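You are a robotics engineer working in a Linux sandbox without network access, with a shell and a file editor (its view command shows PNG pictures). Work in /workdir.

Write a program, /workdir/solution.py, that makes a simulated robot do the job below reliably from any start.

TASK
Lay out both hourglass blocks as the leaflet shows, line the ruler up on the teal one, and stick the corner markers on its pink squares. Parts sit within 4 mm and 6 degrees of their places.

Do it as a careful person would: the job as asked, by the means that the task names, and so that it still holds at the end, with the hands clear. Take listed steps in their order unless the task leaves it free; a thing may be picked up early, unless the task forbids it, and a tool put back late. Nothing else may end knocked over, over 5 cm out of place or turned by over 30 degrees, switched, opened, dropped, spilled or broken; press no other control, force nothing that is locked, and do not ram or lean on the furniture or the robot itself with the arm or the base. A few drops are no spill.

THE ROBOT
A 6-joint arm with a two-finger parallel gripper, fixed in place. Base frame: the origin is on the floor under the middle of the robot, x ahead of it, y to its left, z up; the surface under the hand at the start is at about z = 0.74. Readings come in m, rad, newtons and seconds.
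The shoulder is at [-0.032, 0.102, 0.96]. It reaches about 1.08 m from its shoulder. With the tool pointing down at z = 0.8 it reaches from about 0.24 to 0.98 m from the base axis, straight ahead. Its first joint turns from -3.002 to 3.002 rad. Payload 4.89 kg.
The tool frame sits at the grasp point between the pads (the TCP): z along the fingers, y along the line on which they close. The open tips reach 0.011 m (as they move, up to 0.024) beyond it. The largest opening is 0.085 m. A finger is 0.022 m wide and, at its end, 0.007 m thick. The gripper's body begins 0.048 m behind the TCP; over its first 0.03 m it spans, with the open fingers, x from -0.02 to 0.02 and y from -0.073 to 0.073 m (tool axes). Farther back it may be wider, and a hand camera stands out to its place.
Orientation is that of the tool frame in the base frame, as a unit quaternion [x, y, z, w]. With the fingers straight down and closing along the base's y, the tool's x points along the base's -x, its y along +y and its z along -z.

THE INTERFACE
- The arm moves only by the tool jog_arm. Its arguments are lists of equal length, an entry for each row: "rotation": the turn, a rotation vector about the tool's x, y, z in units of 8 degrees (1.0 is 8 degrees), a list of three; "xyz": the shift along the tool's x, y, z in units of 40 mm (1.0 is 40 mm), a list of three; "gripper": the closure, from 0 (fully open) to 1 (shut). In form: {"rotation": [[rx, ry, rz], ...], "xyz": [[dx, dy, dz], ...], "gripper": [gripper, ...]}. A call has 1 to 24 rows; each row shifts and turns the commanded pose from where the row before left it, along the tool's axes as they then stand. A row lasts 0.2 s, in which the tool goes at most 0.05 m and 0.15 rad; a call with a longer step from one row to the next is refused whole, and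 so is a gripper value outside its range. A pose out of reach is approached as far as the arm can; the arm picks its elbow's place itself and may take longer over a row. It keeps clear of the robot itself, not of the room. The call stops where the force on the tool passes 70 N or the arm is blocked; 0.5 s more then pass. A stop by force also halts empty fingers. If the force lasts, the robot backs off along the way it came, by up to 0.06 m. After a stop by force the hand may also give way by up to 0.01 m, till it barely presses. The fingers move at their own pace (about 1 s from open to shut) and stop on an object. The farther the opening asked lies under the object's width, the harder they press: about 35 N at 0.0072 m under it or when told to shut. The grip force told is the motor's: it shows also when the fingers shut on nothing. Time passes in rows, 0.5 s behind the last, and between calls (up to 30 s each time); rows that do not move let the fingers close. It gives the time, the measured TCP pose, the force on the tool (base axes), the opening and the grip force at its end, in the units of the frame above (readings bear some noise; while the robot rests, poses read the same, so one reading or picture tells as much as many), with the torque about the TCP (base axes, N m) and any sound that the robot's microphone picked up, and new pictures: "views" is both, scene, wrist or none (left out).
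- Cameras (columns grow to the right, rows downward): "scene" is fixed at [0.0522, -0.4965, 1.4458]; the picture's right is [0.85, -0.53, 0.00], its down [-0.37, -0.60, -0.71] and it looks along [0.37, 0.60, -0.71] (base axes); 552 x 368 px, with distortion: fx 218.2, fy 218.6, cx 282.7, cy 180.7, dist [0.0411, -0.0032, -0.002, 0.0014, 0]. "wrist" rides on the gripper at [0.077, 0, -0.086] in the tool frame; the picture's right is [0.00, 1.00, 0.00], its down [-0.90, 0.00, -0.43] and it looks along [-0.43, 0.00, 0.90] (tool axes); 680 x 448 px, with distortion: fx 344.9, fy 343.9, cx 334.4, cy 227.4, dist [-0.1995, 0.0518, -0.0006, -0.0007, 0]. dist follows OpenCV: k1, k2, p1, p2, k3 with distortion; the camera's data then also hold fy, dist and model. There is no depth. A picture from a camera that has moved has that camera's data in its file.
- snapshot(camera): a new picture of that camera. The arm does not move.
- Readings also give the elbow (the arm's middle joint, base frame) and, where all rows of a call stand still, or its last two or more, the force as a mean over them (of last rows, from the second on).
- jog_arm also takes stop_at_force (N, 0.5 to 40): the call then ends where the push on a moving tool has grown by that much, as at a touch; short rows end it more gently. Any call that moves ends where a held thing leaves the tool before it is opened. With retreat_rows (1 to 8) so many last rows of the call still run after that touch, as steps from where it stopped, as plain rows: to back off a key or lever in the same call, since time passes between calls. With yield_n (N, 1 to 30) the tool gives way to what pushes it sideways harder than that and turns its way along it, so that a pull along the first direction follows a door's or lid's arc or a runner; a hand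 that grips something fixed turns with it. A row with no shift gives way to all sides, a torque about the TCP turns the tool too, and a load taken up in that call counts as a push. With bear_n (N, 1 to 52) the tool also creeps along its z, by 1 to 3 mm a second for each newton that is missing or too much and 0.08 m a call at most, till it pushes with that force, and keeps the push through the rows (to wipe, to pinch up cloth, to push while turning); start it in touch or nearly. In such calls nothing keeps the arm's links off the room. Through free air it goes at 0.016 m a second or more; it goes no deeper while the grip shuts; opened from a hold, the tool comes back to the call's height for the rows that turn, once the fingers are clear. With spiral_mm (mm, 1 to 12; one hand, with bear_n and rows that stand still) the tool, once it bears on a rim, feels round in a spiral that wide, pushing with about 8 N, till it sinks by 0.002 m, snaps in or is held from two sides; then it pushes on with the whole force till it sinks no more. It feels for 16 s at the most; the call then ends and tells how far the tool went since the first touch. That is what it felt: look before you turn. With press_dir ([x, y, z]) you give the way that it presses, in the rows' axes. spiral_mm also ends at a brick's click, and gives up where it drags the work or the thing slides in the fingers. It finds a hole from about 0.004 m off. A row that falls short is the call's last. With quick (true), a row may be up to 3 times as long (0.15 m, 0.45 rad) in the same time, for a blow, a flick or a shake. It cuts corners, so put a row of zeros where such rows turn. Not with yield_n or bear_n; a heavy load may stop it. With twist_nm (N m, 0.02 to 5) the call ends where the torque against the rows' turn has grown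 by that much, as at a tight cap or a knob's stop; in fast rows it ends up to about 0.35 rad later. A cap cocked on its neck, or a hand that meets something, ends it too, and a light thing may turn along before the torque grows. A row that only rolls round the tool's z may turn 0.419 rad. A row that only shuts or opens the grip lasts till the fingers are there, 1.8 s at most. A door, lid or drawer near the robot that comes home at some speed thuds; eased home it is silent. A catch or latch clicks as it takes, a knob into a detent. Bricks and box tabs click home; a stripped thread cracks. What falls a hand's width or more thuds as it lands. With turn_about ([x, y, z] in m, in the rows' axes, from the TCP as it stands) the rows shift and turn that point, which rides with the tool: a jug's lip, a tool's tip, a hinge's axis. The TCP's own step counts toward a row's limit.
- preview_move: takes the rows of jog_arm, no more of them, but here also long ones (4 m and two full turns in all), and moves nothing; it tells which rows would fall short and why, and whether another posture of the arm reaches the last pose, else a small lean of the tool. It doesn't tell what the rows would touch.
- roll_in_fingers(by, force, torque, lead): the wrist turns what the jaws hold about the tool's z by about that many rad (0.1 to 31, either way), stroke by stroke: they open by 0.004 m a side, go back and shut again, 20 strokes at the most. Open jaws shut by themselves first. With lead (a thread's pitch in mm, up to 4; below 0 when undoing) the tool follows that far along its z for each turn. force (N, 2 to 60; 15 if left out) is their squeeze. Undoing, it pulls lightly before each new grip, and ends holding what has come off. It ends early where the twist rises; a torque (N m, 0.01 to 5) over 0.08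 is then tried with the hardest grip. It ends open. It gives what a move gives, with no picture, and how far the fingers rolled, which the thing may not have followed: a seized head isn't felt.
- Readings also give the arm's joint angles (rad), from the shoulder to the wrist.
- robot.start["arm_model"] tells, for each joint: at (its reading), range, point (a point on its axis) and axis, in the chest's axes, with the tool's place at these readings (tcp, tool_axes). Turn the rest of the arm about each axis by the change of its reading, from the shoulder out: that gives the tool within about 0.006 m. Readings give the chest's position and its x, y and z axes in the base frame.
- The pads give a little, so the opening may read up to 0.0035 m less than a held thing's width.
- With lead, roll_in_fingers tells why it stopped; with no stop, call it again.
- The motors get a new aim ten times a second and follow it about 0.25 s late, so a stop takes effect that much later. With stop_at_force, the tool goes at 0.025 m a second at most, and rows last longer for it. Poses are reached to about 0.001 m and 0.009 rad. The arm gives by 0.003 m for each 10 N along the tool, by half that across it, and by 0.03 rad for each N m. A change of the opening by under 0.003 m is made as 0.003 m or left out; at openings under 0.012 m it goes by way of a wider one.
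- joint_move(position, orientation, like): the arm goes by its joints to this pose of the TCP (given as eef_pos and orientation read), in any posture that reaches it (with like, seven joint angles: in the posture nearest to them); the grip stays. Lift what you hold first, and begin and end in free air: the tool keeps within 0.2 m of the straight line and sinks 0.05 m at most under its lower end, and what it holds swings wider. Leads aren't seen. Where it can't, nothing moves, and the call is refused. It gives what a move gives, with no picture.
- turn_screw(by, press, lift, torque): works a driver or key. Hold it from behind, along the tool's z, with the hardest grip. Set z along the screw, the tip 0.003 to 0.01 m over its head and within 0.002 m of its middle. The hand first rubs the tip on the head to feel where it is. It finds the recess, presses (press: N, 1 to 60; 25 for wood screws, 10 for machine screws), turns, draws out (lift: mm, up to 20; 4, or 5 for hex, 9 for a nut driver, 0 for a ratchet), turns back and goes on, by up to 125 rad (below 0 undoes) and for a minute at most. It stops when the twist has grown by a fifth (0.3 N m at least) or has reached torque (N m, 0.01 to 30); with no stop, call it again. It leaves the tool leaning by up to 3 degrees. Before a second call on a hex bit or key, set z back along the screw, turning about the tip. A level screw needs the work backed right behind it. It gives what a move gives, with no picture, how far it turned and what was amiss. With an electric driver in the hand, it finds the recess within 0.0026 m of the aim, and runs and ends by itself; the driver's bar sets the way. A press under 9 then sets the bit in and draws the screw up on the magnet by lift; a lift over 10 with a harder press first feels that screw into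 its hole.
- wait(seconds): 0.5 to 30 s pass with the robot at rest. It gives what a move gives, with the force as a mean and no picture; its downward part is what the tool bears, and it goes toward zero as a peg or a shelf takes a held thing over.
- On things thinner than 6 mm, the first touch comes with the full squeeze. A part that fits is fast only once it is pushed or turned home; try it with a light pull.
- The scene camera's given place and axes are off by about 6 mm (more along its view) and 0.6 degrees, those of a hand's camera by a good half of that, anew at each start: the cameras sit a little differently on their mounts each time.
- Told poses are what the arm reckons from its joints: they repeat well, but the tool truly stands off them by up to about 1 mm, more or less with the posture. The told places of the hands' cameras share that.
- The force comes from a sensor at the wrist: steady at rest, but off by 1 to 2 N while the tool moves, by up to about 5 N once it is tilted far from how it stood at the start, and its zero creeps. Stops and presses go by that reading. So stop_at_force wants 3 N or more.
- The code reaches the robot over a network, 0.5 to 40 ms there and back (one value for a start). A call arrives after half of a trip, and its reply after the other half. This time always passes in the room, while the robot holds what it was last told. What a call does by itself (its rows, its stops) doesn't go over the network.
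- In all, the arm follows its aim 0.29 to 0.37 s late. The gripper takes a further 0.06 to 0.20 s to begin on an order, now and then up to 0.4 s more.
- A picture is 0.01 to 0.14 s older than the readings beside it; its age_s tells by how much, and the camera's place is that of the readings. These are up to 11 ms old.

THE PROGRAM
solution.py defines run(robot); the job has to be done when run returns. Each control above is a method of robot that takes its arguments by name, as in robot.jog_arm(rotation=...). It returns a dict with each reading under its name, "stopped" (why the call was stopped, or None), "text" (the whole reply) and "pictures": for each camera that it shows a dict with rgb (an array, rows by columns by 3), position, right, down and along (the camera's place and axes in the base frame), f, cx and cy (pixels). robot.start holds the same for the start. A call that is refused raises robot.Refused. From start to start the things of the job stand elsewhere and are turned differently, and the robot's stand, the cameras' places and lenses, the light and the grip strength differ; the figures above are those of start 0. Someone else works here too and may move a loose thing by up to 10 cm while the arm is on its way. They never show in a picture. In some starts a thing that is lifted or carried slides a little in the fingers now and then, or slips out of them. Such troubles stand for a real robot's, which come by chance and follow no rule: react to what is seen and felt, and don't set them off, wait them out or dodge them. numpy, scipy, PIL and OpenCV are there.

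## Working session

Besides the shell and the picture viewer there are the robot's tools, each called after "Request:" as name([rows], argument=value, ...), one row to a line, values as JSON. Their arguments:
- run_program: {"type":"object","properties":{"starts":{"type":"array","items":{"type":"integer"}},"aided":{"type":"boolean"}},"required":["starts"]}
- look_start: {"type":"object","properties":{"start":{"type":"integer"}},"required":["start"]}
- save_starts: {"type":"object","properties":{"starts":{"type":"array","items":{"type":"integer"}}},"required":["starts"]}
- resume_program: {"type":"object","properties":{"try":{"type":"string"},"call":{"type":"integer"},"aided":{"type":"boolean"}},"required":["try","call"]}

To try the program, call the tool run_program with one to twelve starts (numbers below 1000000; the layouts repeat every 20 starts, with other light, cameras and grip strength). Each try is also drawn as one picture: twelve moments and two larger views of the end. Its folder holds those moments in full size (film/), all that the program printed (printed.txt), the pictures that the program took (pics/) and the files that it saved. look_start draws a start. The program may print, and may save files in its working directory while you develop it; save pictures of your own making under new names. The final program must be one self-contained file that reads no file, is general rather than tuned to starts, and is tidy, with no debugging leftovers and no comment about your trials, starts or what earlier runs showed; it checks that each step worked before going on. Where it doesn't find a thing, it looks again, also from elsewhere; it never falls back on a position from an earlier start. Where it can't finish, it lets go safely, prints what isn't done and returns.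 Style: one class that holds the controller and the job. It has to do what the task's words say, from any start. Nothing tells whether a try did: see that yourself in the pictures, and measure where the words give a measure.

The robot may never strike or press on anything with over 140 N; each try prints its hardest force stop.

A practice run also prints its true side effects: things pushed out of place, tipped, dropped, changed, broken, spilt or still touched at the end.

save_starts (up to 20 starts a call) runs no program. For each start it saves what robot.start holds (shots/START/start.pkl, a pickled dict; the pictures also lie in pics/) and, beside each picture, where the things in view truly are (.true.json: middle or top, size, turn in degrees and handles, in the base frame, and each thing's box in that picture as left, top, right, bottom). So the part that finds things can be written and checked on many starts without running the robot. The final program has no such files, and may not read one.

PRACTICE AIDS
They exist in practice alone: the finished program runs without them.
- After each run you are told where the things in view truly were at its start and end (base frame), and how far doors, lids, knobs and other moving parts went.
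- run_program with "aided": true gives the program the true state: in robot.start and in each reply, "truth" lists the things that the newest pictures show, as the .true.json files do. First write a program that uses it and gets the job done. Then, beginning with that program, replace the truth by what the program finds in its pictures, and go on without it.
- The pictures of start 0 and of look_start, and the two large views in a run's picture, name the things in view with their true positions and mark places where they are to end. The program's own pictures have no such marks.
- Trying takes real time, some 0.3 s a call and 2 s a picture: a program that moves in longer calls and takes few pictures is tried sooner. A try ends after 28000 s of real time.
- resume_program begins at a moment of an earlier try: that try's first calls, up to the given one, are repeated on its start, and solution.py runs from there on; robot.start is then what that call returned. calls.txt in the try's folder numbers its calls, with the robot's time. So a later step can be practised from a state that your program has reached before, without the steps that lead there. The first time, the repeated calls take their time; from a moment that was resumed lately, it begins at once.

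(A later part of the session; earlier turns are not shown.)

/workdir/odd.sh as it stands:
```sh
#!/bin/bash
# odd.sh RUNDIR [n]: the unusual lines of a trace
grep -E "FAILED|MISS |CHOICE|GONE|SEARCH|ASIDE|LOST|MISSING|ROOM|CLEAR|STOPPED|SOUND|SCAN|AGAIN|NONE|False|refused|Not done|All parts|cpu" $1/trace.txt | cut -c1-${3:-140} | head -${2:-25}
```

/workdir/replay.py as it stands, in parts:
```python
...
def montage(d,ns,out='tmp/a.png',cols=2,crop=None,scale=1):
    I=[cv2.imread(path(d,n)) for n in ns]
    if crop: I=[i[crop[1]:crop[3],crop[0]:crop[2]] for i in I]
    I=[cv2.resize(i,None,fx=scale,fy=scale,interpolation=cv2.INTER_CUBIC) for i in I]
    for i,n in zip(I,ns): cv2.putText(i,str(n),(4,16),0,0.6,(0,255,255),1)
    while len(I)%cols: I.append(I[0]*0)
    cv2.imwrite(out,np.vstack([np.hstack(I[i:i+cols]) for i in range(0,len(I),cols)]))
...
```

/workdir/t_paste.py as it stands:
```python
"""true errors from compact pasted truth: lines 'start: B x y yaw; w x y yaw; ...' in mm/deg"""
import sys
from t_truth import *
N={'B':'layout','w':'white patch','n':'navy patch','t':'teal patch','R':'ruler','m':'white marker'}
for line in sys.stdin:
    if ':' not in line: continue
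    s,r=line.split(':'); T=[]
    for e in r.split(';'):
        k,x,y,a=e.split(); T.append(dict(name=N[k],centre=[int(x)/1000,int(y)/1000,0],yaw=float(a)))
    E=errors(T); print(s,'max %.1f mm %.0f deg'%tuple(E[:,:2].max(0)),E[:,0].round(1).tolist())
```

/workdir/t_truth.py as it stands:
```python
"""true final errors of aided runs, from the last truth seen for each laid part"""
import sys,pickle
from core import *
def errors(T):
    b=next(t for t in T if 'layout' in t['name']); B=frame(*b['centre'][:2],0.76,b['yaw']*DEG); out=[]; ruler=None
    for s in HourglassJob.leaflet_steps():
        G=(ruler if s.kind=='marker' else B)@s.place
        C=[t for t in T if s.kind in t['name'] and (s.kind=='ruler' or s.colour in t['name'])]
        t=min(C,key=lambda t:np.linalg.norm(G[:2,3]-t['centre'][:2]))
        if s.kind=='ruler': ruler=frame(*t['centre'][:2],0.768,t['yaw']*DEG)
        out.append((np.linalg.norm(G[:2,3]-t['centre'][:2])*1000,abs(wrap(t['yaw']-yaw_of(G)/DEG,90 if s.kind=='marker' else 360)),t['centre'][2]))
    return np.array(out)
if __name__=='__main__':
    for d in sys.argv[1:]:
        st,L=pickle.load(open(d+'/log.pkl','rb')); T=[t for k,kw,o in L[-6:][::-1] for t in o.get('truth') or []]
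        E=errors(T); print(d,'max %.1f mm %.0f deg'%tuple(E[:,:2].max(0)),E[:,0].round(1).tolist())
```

Request:
run_program(starts=[560,562,564,565,567,568,572,573,576,577,575,578])

```text
start 560: the program ran to its end; ended at 556 s after 413 calls; force stops 0; side effects: none; picture: runs/025_start560/film.png
truly, at the start (base frame, m): gridded layout board middle [0.573, 0.322, 0.756], turned -45.0 degrees; white triangle patch middle [0.43, 0.494, 0.752], turned 45.0 degrees; navy triangle patch middle [0.169, 0.478, 0.752], turned 117.0 degrees; white triangle patch middle [0.731, -0.08, 0.752], turned 57.0 degrees; navy triangle patch middle [0.395, 0.21, 0.752], turned -69.0 degrees; teal triangle patch middle [0.364, 0.56, 0.752], turned 45.0 degrees; white triangle patch middle [0.653, 0.038, 0.752], turned -152.0 degrees; teal triangle patch middle [0.31, 0.36, 0.752], turned 104.0 degrees; white triangle patch middle [0.506, 0.134, 0.752], turned -108.0 degrees; knobbed square ruler middle [0.834, 0.111, 0.761], turned 76.0 degrees; white corner marker middle [0.35, 0.462, 0.752], turned 117.0 degrees; white corner marker middle [0.377, 0.658, 0.752], turned -144.0 degrees; white corner marker middle [0.28, 0.632, 0.749], turned -45.0 degrees
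truly, at the end (base frame, m): gridded layout board middle [0.574, 0.322, 0.756], turned -45.0 degrees; white triangle patch middle [0.496, 0.377, 0.764], turned 135.0 degrees; navy triangle patch middle [0.538, 0.376, 0.764], turned -135.0 degrees; white triangle patch middle [0.606, 0.309, 0.764], turned 45.0 degrees; navy triangle patch middle [0.496, 0.418, 0.764], turned 45.0 degrees; teal triangle patch middle [0.647, 0.309, 0.764], turned -45.0 degrees; white triangle patch middle [0.538, 0.418, 0.764], turned -45.0 degrees; teal triangle patch middle [0.606, 0.267, 0.764], turned 135.0 degrees; white triangle patch middle [0.647, 0.267, 0.764], turned -135.0 degrees; knobbed square ruler middle [0.627, 0.261, 0.781], turned -45.0 degrees; white corner marker middle [0.707, 0.275, 0.775], turned 135.0 degrees; white corner marker middle [0.627, 0.193, 0.775], turned -135.0 degrees; white corner marker middle [0.545, 0.273, 0.775], turned -135.0 degrees; brown project board middle [0.535, 0.283, 0.744], turned -45.0 degrees; hourglass blocks leaflet middle [0.735, 0.512, 0.873], turned -45.0 degrees
All parts are in their places.

start 562: the program ran to its end; ended at 589 s after 420 calls; force stops 0; side effects: none; picture: runs/025_start562/film.png
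truly, at the start (base frame, m): gridded layout board middle [0.636, 0.26, 0.756], turned -44.0 degrees; white triangle patch middle [0.49, 0.43, 0.752], turned 46.0 degrees; navy triangle patch middle [0.37, 0.462, 0.752], turned -136.0 degrees; white triangle patch middle [0.815, -0.12, 0.752], turned 76.0 degrees; navy triangle patch middle [0.461, 0.161, 0.752], turned -151.0 degrees; teal triangle patch middle [0.414, 0.578, 0.752], turned 121.0 degrees; white triangle patch middle [0.681, -0.026, 0.752], turned -158.0 degrees; teal triangle patch middle [0.378, 0.305, 0.752], turned -49.0 degrees; white triangle patch middle [0.578, 0.071, 0.752], turned 162.0 degrees; knobbed square ruler middle [0.922, 0.058, 0.761], turned 75.0 degrees; white corner marker middle [0.478, 0.514, 0.752], turned 94.0 degrees; white corner marker middle [0.204, 0.427, 0.75], turned -23.0 degrees; white corner marker middle [0.267, 0.439, 0.752], turned 63.0 degrees; brown project board middle [0.598, 0.221, 0.744], turned -44.0 degrees
truly, at the end (base frame, m): gridded layout board middle [0.636, 0.261, 0.756], turned -44.0 degrees; white triangle patch middle [0.711, 0.206, 0.764], turned -134.0 degrees; navy triangle patch middle [0.558, 0.355, 0.764], turned 46.0 degrees; white triangle patch middle [0.669, 0.247, 0.764], turned 46.0 degrees; navy triangle patch middle [0.599, 0.314, 0.764], turned -134.0 degrees; teal triangle patch middle [0.67, 0.206, 0.764], turned 136.0 degrees; white triangle patch middle [0.599, 0.356, 0.764], turned -44.0 degrees; teal triangle patch middle [0.71, 0.248, 0.764], turned -44.0 degrees; white triangle patch middle [0.559, 0.313, 0.764], turned 136.0 degrees; knobbed square ruler middle [0.691, 0.201, 0.781], turned -44.0 degrees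; white corner marker middle [0.69, 0.133, 0.775], turned 46.0 degrees; white corner marker middle [0.61, 0.212, 0.775], turned -44.0 degrees; white corner marker middle [0.771, 0.214, 0.775], turned 46.0 degrees; brown project board middle [0.598, 0.221, 0.744], turned -44.0 degrees; hourglass blocks leaflet middle [0.785, 0.459, 0.873], turned -44.0 degrees
All parts are in their places.

start 564: the program ran to its end; ended at 632 s after 479 calls; force stops 0; side effects: none; picture: runs/025_start564/film.png
truly, at the start (base frame, m): gridded layout board middle [0.644, 0.251, 0.756], turned -45.0 degrees; white triangle patch middle [0.5, 0.423, 0.752], turned 45.0 degrees; navy triangle patch middle [0.236, 0.394, 0.752], turned -66.0 degrees; white triangle patch middle [0.798, -0.134, 0.752], turned 174.0 degrees; navy triangle patch middle [0.434, 0.163, 0.752], turned 137.0 degrees; teal triangle patch middle [0.425, 0.536, 0.752], turned -53.0 degrees; white triangle patch middle [0.661, -0.04, 0.752], turned 94.0 degrees; teal triangle patch middle [0.386, 0.333, 0.752], turned -135.0 degrees; white triangle patch middle [0.59, 0.077, 0.752], turned -45.0 degrees; knobbed square ruler middle [0.943, 0.038, 0.761], turned 25.0 degrees; white corner marker middle [0.445, 0.264, 0.752], turned -176.0 degrees; white corner marker middle [0.322, 0.424, 0.752], turned 60.0 degrees; white corner marker middle [0.342, 0.509, 0.752], turned 73.0 degrees
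truly, at the end (base frame, m): gridded layout board middle [0.644, 0.252, 0.756], turned -45.0 degrees; white triangle patch middle [0.608, 0.348, 0.764], turned -45.0 degrees; navy triangle patch middle [0.567, 0.348, 0.764], turned 45.0 degrees; white triangle patch middle [0.718, 0.197, 0.764], turned -135.0 degrees; navy triangle patch middle [0.609, 0.306, 0.764], turned -135.0 degrees; teal triangle patch middle [0.676, 0.196, 0.764], turned 135.0 degrees; white triangle patch middle [0.567, 0.305, 0.764], turned 135.0 degrees; teal triangle patch middle [0.717, 0.238, 0.764], turned -45.0 degrees; white triangle patch middle [0.677, 0.238, 0.764], turned 45.0 degrees; knobbed square ruler middle [0.697, 0.19, 0.781], turned -44.0 degrees; white corner marker middle [0.616, 0.202, 0.775], turned -134.0 degrees; white corner marker middle [0.778, 0.203, 0.775], turned 46.0 degrees; white corner marker middle [0.698, 0.122, 0.775], turned -44.0 degrees; brown project board middle [0.605, 0.212, 0.744], turned -45.0 degrees; hourglass blocks leaflet middle [0.841, 0.43, 0.873], turned -32.0 degrees
All parts are in their places.

start 565: the program ran to its end; ended at 554 s after 393 calls; force stops 0; side effects: none; picture: runs/025_start565/film.png
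truly, at the start (base frame, m): gridded layout board middle [0.538, 0.216, 0.756], turned -45.0 degrees; white triangle patch middle [0.394, 0.388, 0.752], turned 45.0 degrees; navy triangle patch middle [0.196, 0.454, 0.752], turned 106.0 degrees; white triangle patch middle [0.713, -0.179, 0.752], turned 156.0 degrees; navy triangle patch middle [0.371, 0.154, 0.752], turned -45.0 degrees; teal triangle patch middle [0.371, 0.514, 0.752], turned -126.0 degrees; white triangle patch middle [0.563, -0.045, 0.752], turned -112.0 degrees; teal triangle patch middle [0.261, 0.263, 0.752], turned -27.0 degrees; white triangle patch middle [0.484, 0.041, 0.752], turned -45.0 degrees; knobbed square ruler middle [0.834, 0.03, 0.761], turned 152.0 degrees; white corner marker middle [0.13, 0.337, 0.752], turned 40.0 degrees; white corner marker middle [0.303, 0.547, 0.752], turned 54.0 degrees; white corner marker middle [0.244, 0.513, 0.752], turned 67.0 degrees; brown project board middle [0.499, 0.177, 0.744], turned -45.0 degrees
truly, at the end (base frame, m): gridded layout board middle [0.538, 0.216, 0.756], turned -45.0 degrees; white triangle patch middle [0.612, 0.161, 0.764], turned -135.0 degrees; navy triangle patch middle [0.461, 0.312, 0.764], turned 45.0 degrees; white triangle patch middle [0.461, 0.27, 0.764], turned 135.0 degrees; navy triangle patch middle [0.502, 0.271, 0.764], turned -135.0 degrees; teal triangle patch middle [0.612, 0.203, 0.764], turned -45.0 degrees; white triangle patch middle [0.57, 0.203, 0.764], turned 45.0 degrees; teal triangle patch middle [0.57, 0.161, 0.764], turned 135.0 degrees; white triangle patch middle [0.502, 0.312, 0.764], turned -45.0 degrees; knobbed square ruler middle [0.591, 0.154, 0.781], turned -45.0 degrees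; white corner marker middle [0.591, 0.086, 0.775], turned -45.0 degrees; white corner marker middle [0.672, 0.166, 0.775], turned 45.0 degrees; white corner marker middle [0.511, 0.167, 0.775], turned 45.0 degrees; brown project board middle [0.499, 0.177, 0.744], turned -45.0 degrees; hourglass blocks leaflet middle [0.681, 0.441, 0.873], turned -47.0 degrees
All parts are in their places.

start 567: the program ran to its end; ended at 526 s after 411 calls; force stops 0; side effects: none; picture: runs/025_start567/film.png
truly, at the start (base frame, m): gridded layout board middle [0.538, 0.357, 0.756], turned -45.0 degrees; white triangle patch middle [0.394, 0.529, 0.752], turned 45.0 degrees; navy triangle patch middle [0.195, 0.487, 0.752], turned 57.0 degrees; white triangle patch middle [0.754, -0.031, 0.751], turned -33.0 degrees; navy triangle patch middle [0.373, 0.289, 0.752], turned 171.0 degrees; teal triangle patch middle [0.333, 0.571, 0.752], turned 45.0 degrees; white triangle patch middle [0.629, -0.051, 0.749], turned -43.0 degrees; teal triangle patch middle [0.28, 0.439, 0.752], turned -135.0 degrees; white triangle patch middle [0.474, 0.168, 0.752], turned -49.0 degrees; knobbed square ruler middle [0.844, 0.145, 0.761], turned -10.0 degrees; white corner marker middle [0.325, 0.371, 0.752], turned -20.0 degrees; white corner marker middle [0.379, 0.667, 0.75], turned -152.0 degrees; brown project board middle [0.499, 0.318, 0.744], turned -45.0 degrees; hourglass blocks leaflet middle [0.724, 0.532, 0.873], turned -51.0 degrees
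truly, at the end (base frame, m): gridded layout board middle [0.538, 0.358, 0.756], turned -45.0 degrees; white triangle patch middle [0.461, 0.411, 0.764], turned 135.0 degrees; navy triangle patch middle [0.461, 0.453, 0.764], turned 45.0 degrees; white triangle patch middle [0.57, 0.344, 0.764], turned 45.0 degrees; navy triangle patch middle [0.502, 0.412, 0.764], turned -135.0 degrees; teal triangle patch middle [0.57, 0.302, 0.764], turned 135.0 degrees; white triangle patch middle [0.502, 0.454, 0.764], turned -45.0 degrees; teal triangle patch middle [0.611, 0.344, 0.764], turned -45.0 degrees; white triangle patch middle [0.612, 0.302, 0.764], turned -135.0 degrees; knobbed square ruler middle [0.591, 0.296, 0.781], turned -45.0 degrees; white corner marker middle [0.51, 0.308, 0.775], turned -134.0 degrees; white corner marker middle [0.591, 0.228, 0.775], turned -45.0 degrees; white corner marker middle [0.672, 0.309, 0.775], turned -135.0 degrees; brown project board middle [0.499, 0.318, 0.744], turned -45.0 degrees; hourglass blocks leaflet middle [0.724, 0.532, 0.873], turned -51.0 degrees
All parts are in their places.

start 568: the program ran to its end; ended at 512 s after 386 calls; force stops 0; side effects: none; picture: runs/025_start568/film.png
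truly, at the start (base frame, m): gridded layout board middle [0.569, 0.254, 0.756], turned -44.0 degrees; white triangle patch middle [0.423, 0.425, 0.752], turned 46.0 degrees; navy triangle patch middle [0.182, 0.363, 0.752], turned -35.0 degrees; white triangle patch middle [0.738, -0.125, 0.752], turned -88.0 degrees; navy triangle patch middle [0.349, 0.217, 0.752], turned 152.0 degrees; teal triangle patch middle [0.421, 0.531, 0.752], turned 50.0 degrees; white triangle patch middle [0.594, -0.047, 0.752], turned 3.0 degrees; teal triangle patch middle [0.281, 0.311, 0.752], turned 42.0 degrees; white triangle patch middle [0.469, 0.107, 0.752], turned 99.0 degrees; knobbed square ruler middle [0.836, 0.038, 0.761], turned -26.0 degrees; white corner marker middle [0.255, 0.411, 0.752], turned -97.0 degrees; white corner marker middle [0.337, 0.43, 0.752], turned 44.0 degrees; white corner marker middle [0.321, 0.509, 0.752], turned -63.0 degrees; brown project board middle [0.531, 0.215, 0.744], turned -44.0 degrees; hourglass blocks leaflet middle [0.753, 0.435, 0.873], turned -53.0 degrees
truly, at the end (base frame, m): gridded layout board middle [0.569, 0.255, 0.756], turned -44.0 degrees; white triangle patch middle [0.643, 0.201, 0.764], turned -134.0 degrees; navy triangle patch middle [0.491, 0.349, 0.764], turned 46.0 degrees; white triangle patch middle [0.601, 0.242, 0.764], turned 46.0 degrees; navy triangle patch middle [0.532, 0.309, 0.764], turned -134.0 degrees; teal triangle patch middle [0.602, 0.2, 0.764], turned 135.0 degrees; white triangle patch middle [0.491, 0.308, 0.764], turned 136.0 degrees; teal triangle patch middle [0.643, 0.241, 0.764], turned -45.0 degrees; white triangle patch middle [0.532, 0.35, 0.764], turned -44.0 degrees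; knobbed square ruler middle [0.623, 0.194, 0.781], turned -44.0 degrees; white corner marker middle [0.704, 0.207, 0.775], turned -134.0 degrees; white corner marker middle [0.624, 0.126, 0.775], turned -44.0 degrees; white corner marker middle [0.542, 0.205, 0.775], turned -44.0 degrees; brown project board middle [0.531, 0.215, 0.744], turned -44.0 degrees; hourglass blocks leaflet middle [0.753, 0.435, 0.873], turned -53.0 degrees
All parts are in their places.

start 572: the program ran to its end; ended at 532 s after 390 calls; force stops 0; side effects: none; picture: runs/025_start572/film.png
truly, at the start (base frame, m): gridded layout board middle [0.578, 0.246, 0.756], turned -45.0 degrees; white triangle patch middle [0.435, 0.418, 0.752], turned 45.0 degrees; navy triangle patch middle [0.201, 0.368, 0.752], turned -35.0 degrees; white triangle patch middle [0.732, -0.133, 0.752], turned 163.0 degrees; navy triangle patch middle [0.418, 0.159, 0.752], turned -27.0 degrees; teal triangle patch middle [0.37, 0.485, 0.752], turned 45.0 degrees; white triangle patch middle [0.618, -0.049, 0.752], turned 135.0 degrees; teal triangle patch middle [0.32, 0.329, 0.752], turned -135.0 degrees; white triangle patch middle [0.522, 0.047, 0.752], turned 108.0 degrees; knobbed square ruler middle [0.832, 0.054, 0.761], turned 36.0 degrees; white corner marker middle [0.265, 0.387, 0.752], turned 136.0 degrees; white corner marker middle [0.237, 0.49, 0.752], turned 172.0 degrees; white corner marker middle [0.342, 0.586, 0.752], turned -131.0 degrees; brown project board middle [0.539, 0.207, 0.744], turned -45.0 degrees; hourglass blocks leaflet middle [0.712, 0.458, 0.873], turned -48.0 degrees
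truly, at the end (base frame, m): gridded layout board middle [0.579, 0.246, 0.756], turned -45.0 degrees; white triangle patch middle [0.652, 0.191, 0.764], turned -136.0 degrees; navy triangle patch middle [0.542, 0.302, 0.764], turned -135.0 degrees; white triangle patch middle [0.502, 0.3, 0.764], turned 135.0 degrees; navy triangle patch middle [0.501, 0.342, 0.764], turned 45.0 degrees; teal triangle patch middle [0.652, 0.232, 0.764], turned -45.0 degrees; white triangle patch middle [0.611, 0.233, 0.764], turned 45.0 degrees; teal triangle patch middle [0.611, 0.191, 0.764], turned 134.0 degrees; white triangle patch middle [0.543, 0.342, 0.764], turned -45.0 degrees; knobbed square ruler middle [0.631, 0.185, 0.781], turned -45.0 degrees; white corner marker middle [0.711, 0.197, 0.775], turned 135.0 degrees; white corner marker middle [0.631, 0.117, 0.775], turned 45.0 degrees; white corner marker middle [0.55, 0.198, 0.775], turned -135.0 degrees; brown project board middle [0.539, 0.207, 0.744], turned -45.0 degrees; hourglass blocks leaflet middle [0.712, 0.458, 0.873], turned -48.0 degrees
All parts are in their places.

start 573: the program ran to its end; ended at 513 s after 392 calls; force stops 0; side effects: none; picture: runs/025_start573/film.png
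truly, at the start (base frame, m): gridded layout board middle [0.655, 0.245, 0.756], turned -46.0 degrees; white triangle patch middle [0.513, 0.419, 0.752], turned 44.0 degrees; navy triangle patch middle [0.248, 0.38, 0.752], turned -85.0 degrees; white triangle patch middle [0.763, -0.121, 0.752], turned 14.0 degrees; navy triangle patch middle [0.487, 0.186, 0.752], turned -46.0 degrees; teal triangle patch middle [0.447, 0.485, 0.752], turned 44.0 degrees; white triangle patch middle [0.665, -0.029, 0.752], turned 14.0 degrees; teal triangle patch middle [0.397, 0.33, 0.752], turned -136.0 degrees; white triangle patch middle [0.563, 0.078, 0.752], turned -63.0 degrees; knobbed square ruler middle [0.913, -0.001, 0.761], turned -46.0 degrees; white corner marker middle [0.435, 0.276, 0.752], turned 118.0 degrees; white corner marker middle [0.315, 0.486, 0.752], turned -11.0 degrees; white corner marker middle [0.339, 0.271, 0.752], turned -4.0 degrees; brown project board middle [0.615, 0.207, 0.744], turned -46.0 degrees
truly, at the end (base frame, m): gridded layout board middle [0.655, 0.246, 0.756], turned -46.0 degrees; white triangle patch middle [0.728, 0.189, 0.764], turned -136.0 degrees; navy triangle patch middle [0.62, 0.3, 0.764], turned -135.0 degrees; white triangle patch middle [0.619, 0.342, 0.764], turned -46.0 degrees; navy triangle patch middle [0.578, 0.342, 0.764], turned 44.0 degrees; teal triangle patch middle [0.728, 0.232, 0.764], turned -45.0 degrees; white triangle patch middle [0.578, 0.301, 0.764], turned 135.0 degrees; teal triangle patch middle [0.687, 0.19, 0.764], turned 135.0 degrees; white triangle patch middle [0.687, 0.232, 0.764], turned 44.0 degrees; knobbed square ruler middle [0.706, 0.184, 0.781], turned -46.0 degrees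; white corner marker middle [0.706, 0.116, 0.775], turned 44.0 degrees; white corner marker middle [0.787, 0.195, 0.775], turned -46.0 degrees; white corner marker middle [0.626, 0.197, 0.775], turned 44.0 degrees; brown project board middle [0.615, 0.207, 0.744], turned -46.0 degrees; hourglass blocks leaflet middle [0.795, 0.462, 0.873], turned -44.0 degrees
All parts are in their places.

start 576: the program ran to its end; ended at 603 s after 458 calls; force stops 0; side effects: none; picture: runs/025_start576/film.png
truly, at the start (base frame, m): gridded layout board middle [0.68, 0.216, 0.756], turned -45.0 degrees; white triangle patch middle [0.434, 0.557, 0.752], turned -177.0 degrees; navy triangle patch middle [0.355, 0.363, 0.752], turned -135.0 degrees; white triangle patch middle [0.809, -0.154, 0.752], turned -107.0 degrees; navy triangle patch middle [0.527, 0.144, 0.752], turned 45.0 degrees; teal triangle patch middle [0.47, 0.453, 0.752], turned 45.0 degrees; white triangle patch middle [0.722, -0.091, 0.752], turned 53.0 degrees; teal triangle patch middle [0.425, 0.221, 0.752], turned 166.0 degrees; white triangle patch middle [0.608, 0.035, 0.752], turned 170.0 degrees; knobbed square ruler middle [0.894, 0.02, 0.761], turned -45.0 degrees; white corner marker middle [0.257, 0.345, 0.752], turned -91.0 degrees; white corner marker middle [0.367, 0.285, 0.752], turned 23.0 degrees; white corner marker middle [0.536, 0.513, 0.749], turned -74.0 degrees; brown project board middle [0.641, 0.177, 0.744], turned -45.0 degrees
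truly, at the end (base frame, m): gridded layout board middle [0.68, 0.216, 0.756], turned -45.0 degrees; white triangle patch middle [0.753, 0.161, 0.764], turned -135.0 degrees; navy triangle patch middle [0.644, 0.27, 0.764], turned -135.0 degrees; white triangle patch middle [0.643, 0.312, 0.764], turned -45.0 degrees; navy triangle patch middle [0.602, 0.312, 0.764], turned 45.0 degrees; teal triangle patch middle [0.711, 0.162, 0.764], turned 135.0 degrees; white triangle patch middle [0.602, 0.27, 0.764], turned 135.0 degrees; teal triangle patch middle [0.753, 0.203, 0.764], turned -45.0 degrees; white triangle patch middle [0.712, 0.203, 0.764], turned 45.0 degrees; knobbed square ruler middle [0.732, 0.155, 0.781], turned -45.0 degrees; white corner marker middle [0.733, 0.088, 0.775], turned -135.0 degrees; white corner marker middle [0.812, 0.168, 0.775], turned 45.0 degrees; white corner marker middle [0.652, 0.167, 0.775], turned -45.0 degrees; brown project board middle [0.641, 0.177, 0.744], turned -45.0 degrees; hourglass blocks leaflet middle [0.903, 0.361, 0.873], turned -40.0 degrees
All parts are in their places.

start 577: the program ran to its end; ended at 621 s after 496 calls; force stops 0; side effects: none; picture: runs/025_start577/film.png
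truly, at the start (base frame, m): gridded layout board middle [0.609, 0.286, 0.756], turned -45.0 degrees; white triangle patch middle [0.427, 0.49, 0.752], turned -143.0 degrees; navy triangle patch middle [0.231, 0.448, 0.752], turned -18.0 degrees; white triangle patch middle [0.734, -0.108, 0.752], turned -67.0 degrees; navy triangle patch middle [0.436, 0.199, 0.752], turned -21.0 degrees; teal triangle patch middle [0.392, 0.625, 0.752], turned 62.0 degrees; white triangle patch middle [0.649, -0.021, 0.752], turned -128.0 degrees; teal triangle patch middle [0.35, 0.368, 0.752], turned -135.0 degrees; white triangle patch middle [0.541, 0.117, 0.752], turned 33.0 degrees; knobbed square ruler middle [0.876, 0.016, 0.761], turned -107.0 degrees; white corner marker middle [0.391, 0.327, 0.752], turned -141.0 degrees; white corner marker middle [0.281, 0.564, 0.749], turned 141.0 degrees; white corner marker middle [0.294, 0.523, 0.752], turned 31.0 degrees; brown project board middle [0.57, 0.247, 0.744], turned -45.0 degrees
truly, at the end (base frame, m): gridded layout board middle [0.609, 0.287, 0.756], turned -45.0 degrees; white triangle patch middle [0.572, 0.382, 0.764], turned -45.0 degrees; navy triangle patch middle [0.531, 0.382, 0.764], turned 45.0 degrees; white triangle patch middle [0.641, 0.273, 0.764], turned 45.0 degrees; navy triangle patch middle [0.573, 0.34, 0.764], turned -135.0 degrees; teal triangle patch middle [0.641, 0.231, 0.764], turned 135.0 degrees; white triangle patch middle [0.531, 0.341, 0.764], turned 135.0 degrees; teal triangle patch middle [0.682, 0.273, 0.764], turned -45.0 degrees; white triangle patch middle [0.683, 0.232, 0.764], turned -135.0 degrees; knobbed square ruler middle [0.661, 0.225, 0.781], turned -45.0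 degrees; white corner marker middle [0.66, 0.157, 0.775], turned -135.0 degrees; white corner marker middle [0.581, 0.237, 0.775], turned 45.0 degrees; white corner marker middle [0.742, 0.237, 0.775], turned 45.0 degrees; brown project board middle [0.57, 0.248, 0.744], turned -45.0 degrees; hourglass blocks leaflet middle [0.731, 0.498, 0.873], turned -47.0 degrees
All parts are in their places.

start 575: the program ran to its end; ended at 638 s after 468 calls; force stops 0; side effects: none; picture: runs/025_start575/film.png
truly, at the start (base frame, m): gridded layout board middle [0.624, 0.341, 0.756], turned -44.0 degrees; white triangle patch middle [0.478, 0.512, 0.752], turned 46.0 degrees; navy triangle patch middle [0.29, 0.538, 0.752], turned 134.0 degrees; white triangle patch middle [0.739, -0.029, 0.752], turned 144.0 degrees; navy triangle patch middle [0.492, 0.231, 0.752], turned 52.0 degrees; teal triangle patch middle [0.362, 0.63, 0.752], turned -22.0 degrees; white triangle patch middle [0.776, 0.172, 0.752], turned -130.0 degrees; teal triangle patch middle [0.334, 0.385, 0.752], turned -112.0 degrees; white triangle patch middle [0.603, 0.149, 0.752], turned -58.0 degrees; knobbed square ruler middle [0.931, 0.133, 0.761], turned 131.0 degrees
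truly, at the end (base frame, m): gridded layout board middle [0.624, 0.342, 0.756], turned -44.0 degrees; white triangle patch middle [0.546, 0.395, 0.764], turned 135.0 degrees; navy triangle patch middle [0.587, 0.396, 0.764], turned -134.0 degrees; white triangle patch middle [0.586, 0.438, 0.764], turned -44.0 degrees; navy triangle patch middle [0.545, 0.437, 0.764], turned 46.0 degrees; teal triangle patch middle [0.697, 0.329, 0.764], turned -44.0 degrees; white triangle patch middle [0.697, 0.288, 0.764], turned -134.0 degrees; teal triangle patch middle [0.656, 0.287, 0.764], turned 136.0 degrees; white triangle patch middle [0.656, 0.329, 0.764], turned 45.0 degrees; knobbed square ruler middle [0.677, 0.28, 0.781], turned -44.0 degrees; white corner marker middle [0.597, 0.292, 0.775], turned -45.0 degrees; white corner marker middle [0.677, 0.212, 0.775], turned 45.0 degrees; white corner marker middle [0.758, 0.293, 0.775], turned 135.0 degrees; brown project board middle [0.585, 0.302, 0.744], turned -44.0 degrees; hourglass blocks leaflet middle [0.83, 0.477, 0.873], turned -42.0 degrees
All parts are in their places.

start 578: the program ran to its end; ended at 510 s after 380 calls; force stops 0; side effects: none; picture: runs/025_start578/film.png
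truly, at the start (base frame, m): gridded layout board middle [0.506, 0.328, 0.756], turned -45.0 degrees; white triangle patch middle [0.361, 0.499, 0.752], turned 45.0 degrees; navy triangle patch middle [0.072, 0.456, 0.752], turned -32.0 degrees; white triangle patch middle [0.724, -0.045, 0.753], turned -160.0 degrees; navy triangle patch middle [0.321, 0.201, 0.75], turned -84.0 degrees; teal triangle patch middle [0.315, 0.663, 0.752], turned 143.0 degrees; white triangle patch middle [0.53, 0.029, 0.752], turned 94.0 degrees; teal triangle patch middle [0.247, 0.409, 0.752], turned -135.0 degrees; white triangle patch middle [0.429, 0.118, 0.752], turned -39.0 degrees; knobbed square ruler middle [0.795, 0.121, 0.761], turned 45.0 degrees; white corner marker middle [0.26, 0.521, 0.752], turned 69.0 degrees; white corner marker middle [0.278, 0.32, 0.752], turned 140.0 degrees; white corner marker middle [0.164, 0.5, 0.752], turned -77.0 degrees; brown project board middle [0.467, 0.289, 0.744], turned -45.0 degrees; hourglass blocks leaflet middle [0.638, 0.531, 0.873], turned -48.0 degrees
truly, at the end (base frame, m): gridded layout board middle [0.506, 0.328, 0.756], turned -45.0 degrees; white triangle patch middle [0.428, 0.382, 0.764], turned 135.0 degrees; navy triangle patch middle [0.428, 0.423, 0.764], turned 45.0 degrees; white triangle patch middle [0.469, 0.423, 0.764], turned -45.0 degrees; navy triangle patch middle [0.469, 0.382, 0.764], turned -135.0 degrees; teal triangle patch middle [0.58, 0.314, 0.764], turned -45.0 degrees; white triangle patch middle [0.58, 0.272, 0.764], turned -135.0 degrees; teal triangle patch middle [0.538, 0.273, 0.764], turned 136.0 degrees; white triangle patch middle [0.538, 0.314, 0.764], turned 45.0 degrees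; knobbed square ruler middle [0.558, 0.268, 0.781], turned -44.0 degrees; white corner marker middle [0.638, 0.281, 0.775], turned 46.0 degrees; white corner marker middle [0.477, 0.28, 0.775], turned 136.0 degrees; white corner marker middle [0.559, 0.2, 0.775], turned -134.0 degrees; brown project board middle [0.467, 0.289, 0.744], turned -45.0 degrees; hourglass blocks leaflet middle [0.638, 0.531, 0.873], turned -48.0 degrees
All parts are in their places.
```

```bash
cd /workdir && python3 t_paste.py <<'E'
560: B 574 322 -45; w 496 377 135; n 538 376 -135; w 606 309 45; n 496 418 45; t 647 309 -45; w 538 418 -45; t 606 267 135; w 647 267 -135; R 627 261 -45; m 707 275 135; m 627 193 -135; m 545 273 -135
562: B 636 261 -44; w 711 206 -134; n 558 355 46; w 669 247 46; n 599 314 -134; t 670 206 136; w 599 356 -44; t 710 248 -44; w 559 313 136; R 691 201 -44; m 690 133 46; m 610 212 -44; m 771 214 46
564: B 644 252 -45; w 608 348 -45; n 567 348 45; w 718 197 -135; n 609 306 -135; t 676 196 135; w 567 305 135; t 717 238 -45; w 677 238 45; R 697 190 -44; m 616 202 -134; m 778 203 46; m 698 122 -44
565: B 538 216 -45; w 612 161 -135; n 461 312 45; w 461 270 135; n 502 271 -135; t 612 203 -45; w 570 203 45; t 570 161 135; w 502 312 -45; R 591 154 -45; m 591 86 -45; m 672 166 45; m 511 167 45
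567: B 538 358 -45; w 461 411 135; n 461 453 45; w 570 344 45; n 502 412 -135; t 570 302 135; w 502 454 -45; t 611 344 -45; w 612 302 -135; R 591 296 -45; m 510 308 -134; m 591 228 -45; m 672 309 -135
568: B 569 255 -44; w 643 201 -134; n 491 349 46; w 601 242 46; n 532 309 -134; t 602 200 135; w 491 308 136; t 643 241 -45; w 532 350 -44; R 623 194 -44; m 704 207 -134; m 624 126 -44; m 542 205 -44
572: B 579 246 -45; w 652 191 -136; n 542 302 -135; w 502 300 135; n 501 342 45; t 652 232 -45; w 611 233 45; t 611 191 134; w 543 342 -45; R 631 185 -45; m 711 197 135; m 631 117 45; m 550 198 -135
573: B 655 246 -46; w 728 189 -136; n 620 300 -135; w 619 342 -46; n 578 342 44; t 728 232 -45; w 578 301 135; t 687 190 135; w 687 232 44; R 706 184 -46; m 706 116 44; m 787 195 -46; m 626 197 44
576: B 680 216 -45; w 753 161 -135; n 644 270 -135; w 643 312 -45; n 602 312 45; t 711 162 135; w 602 270 135; t 753 203 -45; w 712 203 45; R 732 155 -45; m 733 88 -135; m 812 168 45; m 652 167 -45
577: B 609 287 -45; w 572 382 -45; n 531 382 45; w 641 273 45; n 573 340 -135; t 641 231 135; w 531 341 135; t 682 273 -45; w 683 232 -135; R 661 225 -45; m 660 157 -135; m 581 237 45; m 742 237 45
575: B 624 342 -44; w 546 395 135; n 587 396 -134; w 586 438 -44; n 545 437 46; t 697 329 -44; w 697 288 -134; t 656 287 136; w 656 329 45; R 677 280 -44; m 597 292 -45; m 677 212 45; m 758 293 135
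578: B 506 328 -45; w 428 382 135; n 428 423 45; w 469 423 -45; n 469 382 -135; t 580 314 -45; w 580 272 -135; t 538 273 136; w 538 314 45; R 558 268 -44; m 638 281 46; m 477 280 136; m 559 200 -134
E
for d in runs/025_*; do echo == $d; ./odd.sh $d 30 120 | grep -v -E "SCAN|All parts|cpu"; done
```

```text
560 max 1.5 mm 0 deg [1.0, 0.6, 0.1, 1.2, 1.3, 1.4, 0.8, 0.6, 0.8, 1.5, 0.0, 1.4]
562 max 2.2 mm 0 deg [0.8, 0.7, 0.5, 1.4, 0.5, 0.1, 0.9, 0.6, 1.2, 1.3, 2.2, 0.4]
564 max 1.3 mm 1 deg [0.7, 0.6, 1.0, 1.1, 0.6, 0.7, 0.6, 0.7, 0.2, 1.3, 0.2, 0.6]
565 max 1.3 mm 0 deg [0.7, 0.6, 0.9, 0.2, 1.3, 1.3, 0.6, 0.6, 0.2, 0.8, 0.0, 0.8]
567 max 1.1 mm 1 deg [0.4, 0.6, 0.1, 1.1, 0.5, 0.7, 0.6, 0.7, 0.2, 0.3, 0.0, 0.8]
568 max 1.3 mm 1 deg [0.8, 0.7, 0.5, 0.3, 1.0, 1.0, 0.6, 0.4, 0.2, 1.3, 0.2, 0.4]
572 max 2.1 mm 1 deg [1.0, 0.6, 2.1, 0.2, 1.3, 0.7, 0.8, 0.6, 1.3, 1.1, 0.0, 0.3]
573 max 1.7 mm 1 deg [1.6, 1.7, 0.7, 0.9, 0.8, 1.6, 0.4, 0.6, 1.2, 0.4, 1.2, 1.3]
576 max 2.0 mm 0 deg [1.0, 1.2, 0.1, 0.8, 1.3, 1.4, 0.8, 2.0, 1.3, 0.8, 1.4, 1.1]
577 max 1.1 mm 0 deg [0.9, 1.1, 1.1, 0.8, 0.5, 0.7, 0.6, 0.7, 1.1, 0.8, 1.0, 1.1]
575 max 1.6 mm 1 deg [1.0, 1.3, 0.5, 0.3, 1.0, 0.9, 1.6, 1.4, 1.6, 1.3, 1.2, 1.2]
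578 max 2.1 mm 1 deg [0.9, 1.1, 1.1, 0.8, 0.5, 0.4, 0.6, 0.6, 2.1, 1.3, 0.2, 0.6]
== runs/025_start560
   STOPPED 108 stopped in row 9: the held thing left the tool; the commanded pose is now the measured one [-1.2, -0.7, -
 148 #108 hover FAILED
 156 #118 first_in_reach CHOICE turn -158 lean 0 gap 8 off 0 w 30
 160 #120 pick FAILED (293.2 438.2 748.5 y151.9 t0.0) w 45.6
 164 #126 sight navy patch GONE
== runs/025_start562
 481 #343 first_in_reach CHOICE turn 0 lean 12 gap 8 off 0 w 19
 488 #345 pick FAILED (205.9 425.0 745.1 y-25.1 t28.2) w 35.3
 530 #374 sight white marker GONE
== runs/025_start564
   STOPPED 139 stopped in row 12: the held thing left the tool; the commanded pose is now the measured one [0.1, -0.1, -
 188 #139 hover FAILED
 201 #152 first_in_reach CHOICE turn 180 lean 0 gap 5 off 0 w 55
 245 #186 pick FAILED (589.8 76.7 747.4 y-44.9 t0.0) w 71.3
 250 #192 sight white patch GONE
 260 #200 follow MISS [-0.2  0.2  3.5]
 369 #282 lower FAILED dz 3.1
 376 #286 lower FAILED dz 3.1
 379 #288 set_aside ASIDE
   STOPPED 444 stopped in row 9: the held thing left the tool; the commanded pose is now the measured one [0.4, -0.1, 0.
 591 #444 hover FAILED
== runs/025_start565
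== runs/025_start567
 407 #320 first_in_reach CHOICE turn 0 lean -30 gap 8 off 0 w 19
 427 #331 set_aside ASIDE
== runs/025_start568
== runs/025_start572
== runs/025_start573
== runs/025_start575
 470 #348 first_in_reach CHOICE turn 68 lean -29 gap 8 off 0 w 25
 495 #363 set_aside ASIDE
 604 #439 set_aside ASIDE
== runs/025_start576
   STOPPED 45 stopped in row 5: the held thing left the tool; the commanded pose is now the measured one [0.5, 0.0, 0.4]
  53 #45 hover FAILED
   STOPPED 319 stopped in row 6: the held thing left the tool; the commanded pose is now the measured one [-0.5, -1.0, 0
 420 #319 hover FAILED
 546 #415 first_in_reach CHOICE turn 0 lean -19 gap 8 off 0 w 19
 570 #429 set_aside ASIDE
== runs/025_start577
   STOPPED 42 stopped in row 13: the held thing left the tool; the commanded pose is now the measured one [-0.1, -0.3, 0
  54 #42 hover FAILED
   STOPPED 145 stopped in row 7: the held thing left the tool; the commanded pose is now the measured one [-0.4, -0.4, -
 178 #145 hover FAILED
   STOPPED 199 stopped in row 11: the held thing left the tool; the commanded pose is now the measured one [0.5, -0.9, 0
 245 #199 hover FAILED
 299 #247 first_in_reach CHOICE turn 180 lean 0 gap 5 off 0 w 55
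== runs/025_start578
 124 #95 first_in_reach CHOICE turn 180 lean 8 gap 8 off 0 w 55
```

```bash
cd /workdir && grep -v short runs/025_start564/trace.txt | awk '{n=substr($2,2)+0} n>=266 && n<=310' | cut -c1-170; echo; grep -v short runs/025_start575/trace.txt | awk '{n=substr($2,2)+0} n>=415 && n<=468' | cut -c1-170; echo;  grep -v short runs/025_start562/trace.txt | awk '{n=substr($2,2)+0} n>=335 && n<=400' | cut -c1-170;  echo;  grep -v short runs/025_start560/trace.txt | awk '{n=substr($2,2)+0} n>=98 && n<=150' | cut -c1-210
```

```text
 351 #269 sight white patch (797.7 -133.6 747.4 y173.8 t0.0)
 362 #277 pick True (797.9 -133.6 747.4 y173.8 t0.0) w 55.1 in hand (0.3 -0.2 -21.7 y179.6 t0.2)
 365 #279 see_held True (0.1 1.2 -21.7 y-179.8 t0.3) sup 0.83
 369 #282 lower FAILED dz 3.1
 376 #286 lower FAILED dz 3.1
 379 #288 set_aside ASIDE
 381 #291 scan SCAN w-m[-152,-134,-2] p-r[362,60,1] t-p[-358,51,-7] w-m[-398,-29,0] w-m[-351,-105,1] w-p[230,-45,0]
 388 #297 sight white patch (776.6 55.9 747.4 y-134.8 t0.0)
 398 #304 pick True (776.6 56.1 747.4 y-134.8 t0.0) w 55.1 in hand (-0.0 0.2 -21.5 y-180.0 t0.3)
 400 #306 see_held True (0.3 0.5 -21.5 y-179.9 t0.2) sup 0.97
 404 #309 lower True dz 0.2

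 571 #417 scan SCAN 
 574 #420 scan SCAN w-m[-368,106,1]
 574 #420 survey w-m[-368,106,1]
 581 #426 sight white marker (434.4 671.8 745.8 y-12.8 t25.8)
 592 #433 pick True (434.4 671.9 745.8 y-13.0 t25.7) w 24.4 in hand (0.0 0.5 -25.3 y22.4 t0.1)
 600 #437 lower True dz 0.2
 604 #439 set_aside ASIDE
 609 #445 sight white marker (401.3 635.2 747.8 y41.5 t0.0)
 620 #452 pick True (401.2 635.2 747.8 y41.5 t0.0) w 18.9 in hand (0.4 -0.0 -25.2 y-0.0 t0.1)
 623 #454 see_held True (0.2 -0.0 -25.9 y-0.0 t0.2) sup 0.91
 627 #456 lower True dz -0.3
 632 #461 inspect 4:-0.3,0.3,-0.3 5:-1.5,0.3,-0.0 6:-0.6,0.1,0.4 7:0.4,-0.0,0.6 8:0.6,-0.6,-0.1 9:0.1,0.0,0.1 10:-0.9,-0.0,-0.3 11:0.5,0.1,-0.0 B(623.5 341.9 759.8 y-44.4
 634 #464 inspect 0:0.5,-0.3,-0.3 1:-1.0,0.3,-0.1 2:-1.5,0.9,-0.5 3:-0.0,-0.1,-0.4 B(623.8 341.9 759.8 y-44.4 t0.0)
 636 #467 inspect 4:-0.3,0.3,-0.3 5:-1.5,0.3,-0.0 6:-0.6,0.1,0.4 7:0.4,-0.0,0.6 8:0.5,-0.6,-0.2 9:0.1,-0.1,0.2 10:-0.9,0.0,-0.2 11:0.5,0.3,0.1 B(623.7 342.1 759.8 y-44.4 

 472 #336 inspect 4:-0.3,-0.1,0.3 5:0.5,-0.5,0.1 6:-0.2,-0.1,0.1 7:-0.4,0.7,0.2 8:-0.3,0.7,-0.2 9:-0.3,-0.7,0.4 B(636.2 259.8 759.8 y-43.7 t0.0)
 481 #342 sight white marker (205.9 425.0 745.1 y-25.1 t28.2)
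 481 #343 first_in_reach CHOICE turn 0 lean 12 gap 8 off 0 w 19
 488 #345 pick FAILED (205.9 425.0 745.1 y-25.1 t28.2) w 35.3
 496 #351 sight white marker (478.4 513.6 747.8 y3.9 t0.0)
 508 #359 pick True (478.3 513.6 747.8 y3.8 t0.0) w 18.7 in hand (0.6 -0.1 -26.2 y0.0 t0.1)
 512 #361 see_held True (0.4 -0.1 -26.7 y-0.0 t0.1) sup 1.00
 515 #363 lower True dz -0.7
 522 #368 inspect 4:-0.3,-0.1,0.3 5:0.5,-0.5,0.1 6:-0.2,-0.1,0.1 7:-0.4,0.7,0.2 8:-0.3,0.7,-0.2 9:-0.2,-0.8,0.4 10:-1.3,-0.6,0.7 B(636.4 259.8 759.8 y-43.7 t0.0)
 530 #374 sight white marker GONE
 533 #377 scan SCAN 
 550 #390 survey w-m[-483,-102,-1]
 559 #396 sight white marker (218.1 520.5 739.8 y-45.5 t0.0)

 132 #99 sight navy patch (169.9 478.7 748.5 y117.6 t0.0)
 145 #107 pick True (169.8 478.6 748.5 y117.6 t0.0) w 55.2 in hand (0.4 -0.4 -21.5 y-179.8 t0.2)
 148 #108 hover FAILED
 151 #111 scan SCAN w-p[-224,21,-1] w-p[86,-181,0] t-p[-214,-159,0] w-m[-258,-57,0] p-r[333,34,0] w-p[396,-173,2] t-p[-317,22,-2] w-m[-379,101,-1] w-m[-427,14,-1] n-p[-281,-116,0]
 156 #117 sight navy patch (293.2 438.2 748.5 y151.9 t0.0)
 156 #118 first_in_reach CHOICE turn -158 lean 0 gap 8 off 0 w 30
 160 #120 pick FAILED (293.2 438.2 748.5 y151.9 t0.0) w 45.6
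 164 #126 sight navy patch GONE
 167 #129 scan SCAN w-p[-224,21,-1] w-p[86,-181,0] t-p[-214,-159,0] w-m[-257,-56,-1] p-r[333,34,0] w-p[396,-173,2] t-p[-317,21,0] w-m[-379,101,-1] w-m[-427,14,-1] n-p[-350,-110,-2]
 172 #135 sight navy patch (248.8 490.4 748.5 y139.4 t0.0)
 184 #142 pick True (248.8 490.5 748.5 y139.3 t0.0) w 55.2 in hand (0.0 0.5 -21.6 y-179.9 t0.3)
 187 #144 see_held True (1.3 0.5 -21.6 y-179.7 t1.5) sup 0.50
 193 #148 lower True dz 0.9
```

```bash
cd /workdir && grep -E "survey|SCAN" runs/025_start575/trace.txt | cut -c1-230; echo; for d in runs/024_* runs/025_*; do echo $d $(grep -c SCAN $d/trace.txt) $(grep -m1 survey $d/trace.txt | grep -o -E "[wntp]-[pmr]" | sort | uniq -c | tr -s ' \n' ' '); done; cat replay.py | head -60
```

```text
  34 #27 survey w-p[-222,20,-2] w-p[118,-152,-3] t-p[-237,-172,-3] n-p[-17,-171,3] w-p[226,-14,-2] p-r[365,66,1] w-p[342,-185,0] t-p[-390,26,-8] n-p[-376,-93,2] w-m[-420,-187,-1] w-m[-304,105,-1]
 548 #402 scan SCAN 
 557 #408 scan SCAN 
 564 #414 scan SCAN 
 571 #417 scan SCAN 
 574 #420 scan SCAN w-m[-368,106,1]
 574 #420 survey w-m[-368,106,1]

runs/024_start441 0 2 n-p 1 p-r 2 t-p 3 w-m 4 w-p
runs/024_start443 0 2 n-p 1 p-r 2 t-p 3 w-m 4 w-p
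runs/024_start446 0 2 n-p 1 p-r 2 t-p 3 w-m 4 w-p
runs/024_start449 2 2 n-p 1 p-r 2 t-p 2 w-m 4 w-p
runs/024_start450 0 2 n-p 1 p-r 2 t-p 3 w-m 4 w-p
runs/024_start451 0 2 n-p 1 p-r 2 t-p 3 w-m 4 w-p
runs/024_start454 1 2 n-p 1 p-r 2 t-p 3 w-m 4 w-p
runs/024_start455 4 2 n-p 1 p-r 2 t-p 3 w-m 4 w-p
runs/024_start458 1 2 n-p 1 p-r 2 t-p 3 w-m 4 w-p
runs/024_start459 0 2 n-p 1 p-r 2 t-p 2 w-m 4 w-p
runs/025_start560 2 2 n-p 1 p-r 2 t-p 3 w-m 4 w-p
runs/025_start562 1 2 n-p 1 p-r 2 t-p 3 w-m 4 w-p
runs/025_start564 4 2 n-p 1 p-r 2 t-p 3 w-m 4 w-p
runs/025_start565 0 2 n-p 1 p-r 2 t-p 3 w-m 4 w-p
runs/025_start567 0 2 n-p 1 p-r 2 t-p 3 w-m 4 w-p
runs/025_start568 0 2 n-p 1 p-r 2 t-p 3 w-m 4 w-p
runs/025_start572 0 2 n-p 1 p-r 2 t-p 3 w-m 4 w-p
runs/025_start573 0 2 n-p 1 p-r 2 t-p 3 w-m 4 w-p
runs/025_start575 5 2 n-p 1 p-r 2 t-p 2 w-m 4 w-p
runs/025_start576 2 2 n-p 1 p-r 2 t-p 2 w-m 4 w-p
runs/025_start577 8 2 n-p 1 p-r 2 t-p 2 w-m 4 w-p
runs/025_start578 0 2 n-p 1 p-r 2 t-p 3 w-m 4 w-p
"""replay a logged run offline: from replay import *; J=replay('runs/008_start0', upto=123)"""
import pickle,cv2,numpy as np,importlib,sys,glob,os
class End(Exception): pass
class Fake:
    replay=True
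    class Refused(Exception): pass
    def __init__(s,d,upto=None):
        s.start,s.log=pickle.load(open(d+'/log.pkl','rb')); s.n=0; s.d=d; s.upto=upto or len(s.log)
    def __getattr__(s,k):
        def g(**kw):
            if s.n>=s.upto: raise End()
            kk,kw0,o=s.log[s.n]; s.n+=1
            if kk!=k: print('DIVERGED at',s.n,kk,k); raise End()
            return decode(o,s.d,s.n)
        return g
def path(d,n):
    calls=[int(l.split()[0]) for l in open(d+'/calls.txt') if 'snapshot' in l]
    files=sorted((f for f in glob.glob(d+'/pics/*_wrist.png') if '/000_' not in f),key=lambda f:int(os.path.basename(f).split('_')[0]))
    return files[calls.index(n)]
def decode(o,d,n):
    o=dict(o); o['pictures']={c:dict(p,rgb=cv2.imread(path(d,n))[...,::-1].copy()) for c,p in (o.get('pictures') or {}).items()}
    return o
def replay(d,upto=None,src=None,quiet=True):
    import io,contextlib
    ns={}; exec(compile(open(src or d+'/solution.py').read(),'sol','exec'),ns)
    F=Fake(d,upto)
    with contextlib.redirect_stdout(io.StringIO() if quiet else sys.stdout):
        try: ns['run'](F)
        except End: pass
    return ns['_L']['job'],F,ns
def montage(d,ns,out='tmp/a.png',cols=2,crop=None,scale=1):
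    I=[cv2.imread(path(d,n)) for n in ns]
    if crop: I=[i[crop[1]:crop[3],crop[0]:crop[2]] for i in I]
    I=[cv2.resize(i,None,fx=scale,fy=scale,interpolation=cv2.INTER_CUBIC) for i in I]
    for i,n in zip(I,ns): cv2.putText(i,str(n),(4,16),0,0.6,(0,255,255),1)
    while len(I)%cols: I.append(I[0]*0)
    cv2.imwrite(out,np.vstack([np.hstack(I[i:i+cols]) for i in range(0,len(I),cols)]))
def overlay(J,view,shape,pose,img=None,scale=3,colour=(0,255,0),reach=2):
    if img is None: img=cv2.resize(np.clip(view.rgb*1.3,0,255).astype(np.uint8)[...,::-1],None,fx=scale,fy=scale,interpolation=cv2.INTER_CUBIC)
    t=J.trace(view,shape,pose,reach)
    if t is not None:
        for p,o,n,s in zip(t.pixels,t.offset,t.normals,t.strength):
            q=p-o*n; good=abs(o)<1.2 and s>0.02
            cv2.circle(img,tuple(((q+0.5)*scale).astype(int).tolist()),1,colour if good else (0,0,255),-1)
    return img
def crop(J,view,pose,img,half,scale=3):
    c=((J.project(view,pose[:3,3])+0.5)*scale).astype(int); P=cv2.copyMakeBorder(img,*[half*2]*4,0)
    return P[c[1]+half:c[1]+3*half,c[0]+half:c[0]+3*half]
def view_at(J,F,n):
    st=next(F.log[i][2] for i in range(n-1,-1,-1) if F.log[i][0] not in('snapshot','preview_move'))
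    old=J.state; J.state=st; v=J.view_of(decode(F.log[n-1][2],F.d,n)['pictures']['wrist']); J.state=old; v.truth=F.log[n-1][2].get('truth'); return v
```

```bash
cd /workdir && grep snapshot runs/025_start575/calls.txt | awk '$1>=370 && $1<=430{print $1}' | tr '\n' ' '; grep -v short runs/025_start575/trace.txt | awk '{n=substr($2,2)+0} n>=340 && n<=420' | cut -c1-140;  python3 - <<'E'
from replay import *
montage('runs/025_start575',[402,408,414,417,420,423])
E
```

```text
372 378 387 390 393 396 399 402 405 408 411 414 417 420 423 426 429  463 #341 inspect 4:-0.3,0.3,-0.3 5:-1.5,0.3,-0.0 6:-0.6,0.1,0.4 7:0.4,-0.0,0.6 8:0.5,-0.6,-0.1 9:0.1,-0.1,0.2 B(623.6 342.1 759.8 y-44.4 t0
 470 #347 sight white marker (478.3 627.6 745.2 y-18.9 t28.9)
 470 #348 first_in_reach CHOICE turn 68 lean -29 gap 8 off 0 w 25
 483 #355 pick True (478.4 627.7 744.9 y-19.2 t28.9) w 19.2 in hand (-0.9 0.1 -28.4 y-0.0 t29.1)
 492 #361 lower True dz 0.4
 495 #363 set_aside ASIDE
 500 #369 sight white marker (447.5 596.7 747.8 y46.4 t0.0)
 510 #376 pick True (447.5 596.7 747.8 y46.6 t0.0) w 18.9 in hand (-0.4 -0.1 -26.0 y0.0 t0.3)
 514 #378 see_held True (-0.2 -0.1 -26.0 y-0.0 t0.3) sup 1.00
 520 #382 lower True dz -0.1
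 525 #387 inspect 4:-0.3,0.3,-0.3 5:-1.5,0.3,-0.0 6:-0.6,0.1,0.4 7:0.4,-0.0,0.6 8:0.5,-0.6,-0.1 9:0.2,-0.0,-0.2 10:-0.9,-0.0,-0.3 B(623.6 34
 548 #402 scan SCAN 
 557 #408 scan SCAN 
 564 #414 scan SCAN 
 571 #417 scan SCAN 
 574 #420 scan SCAN w-m[-368,106,1]
 574 #420 survey w-m[-368,106,1]
```

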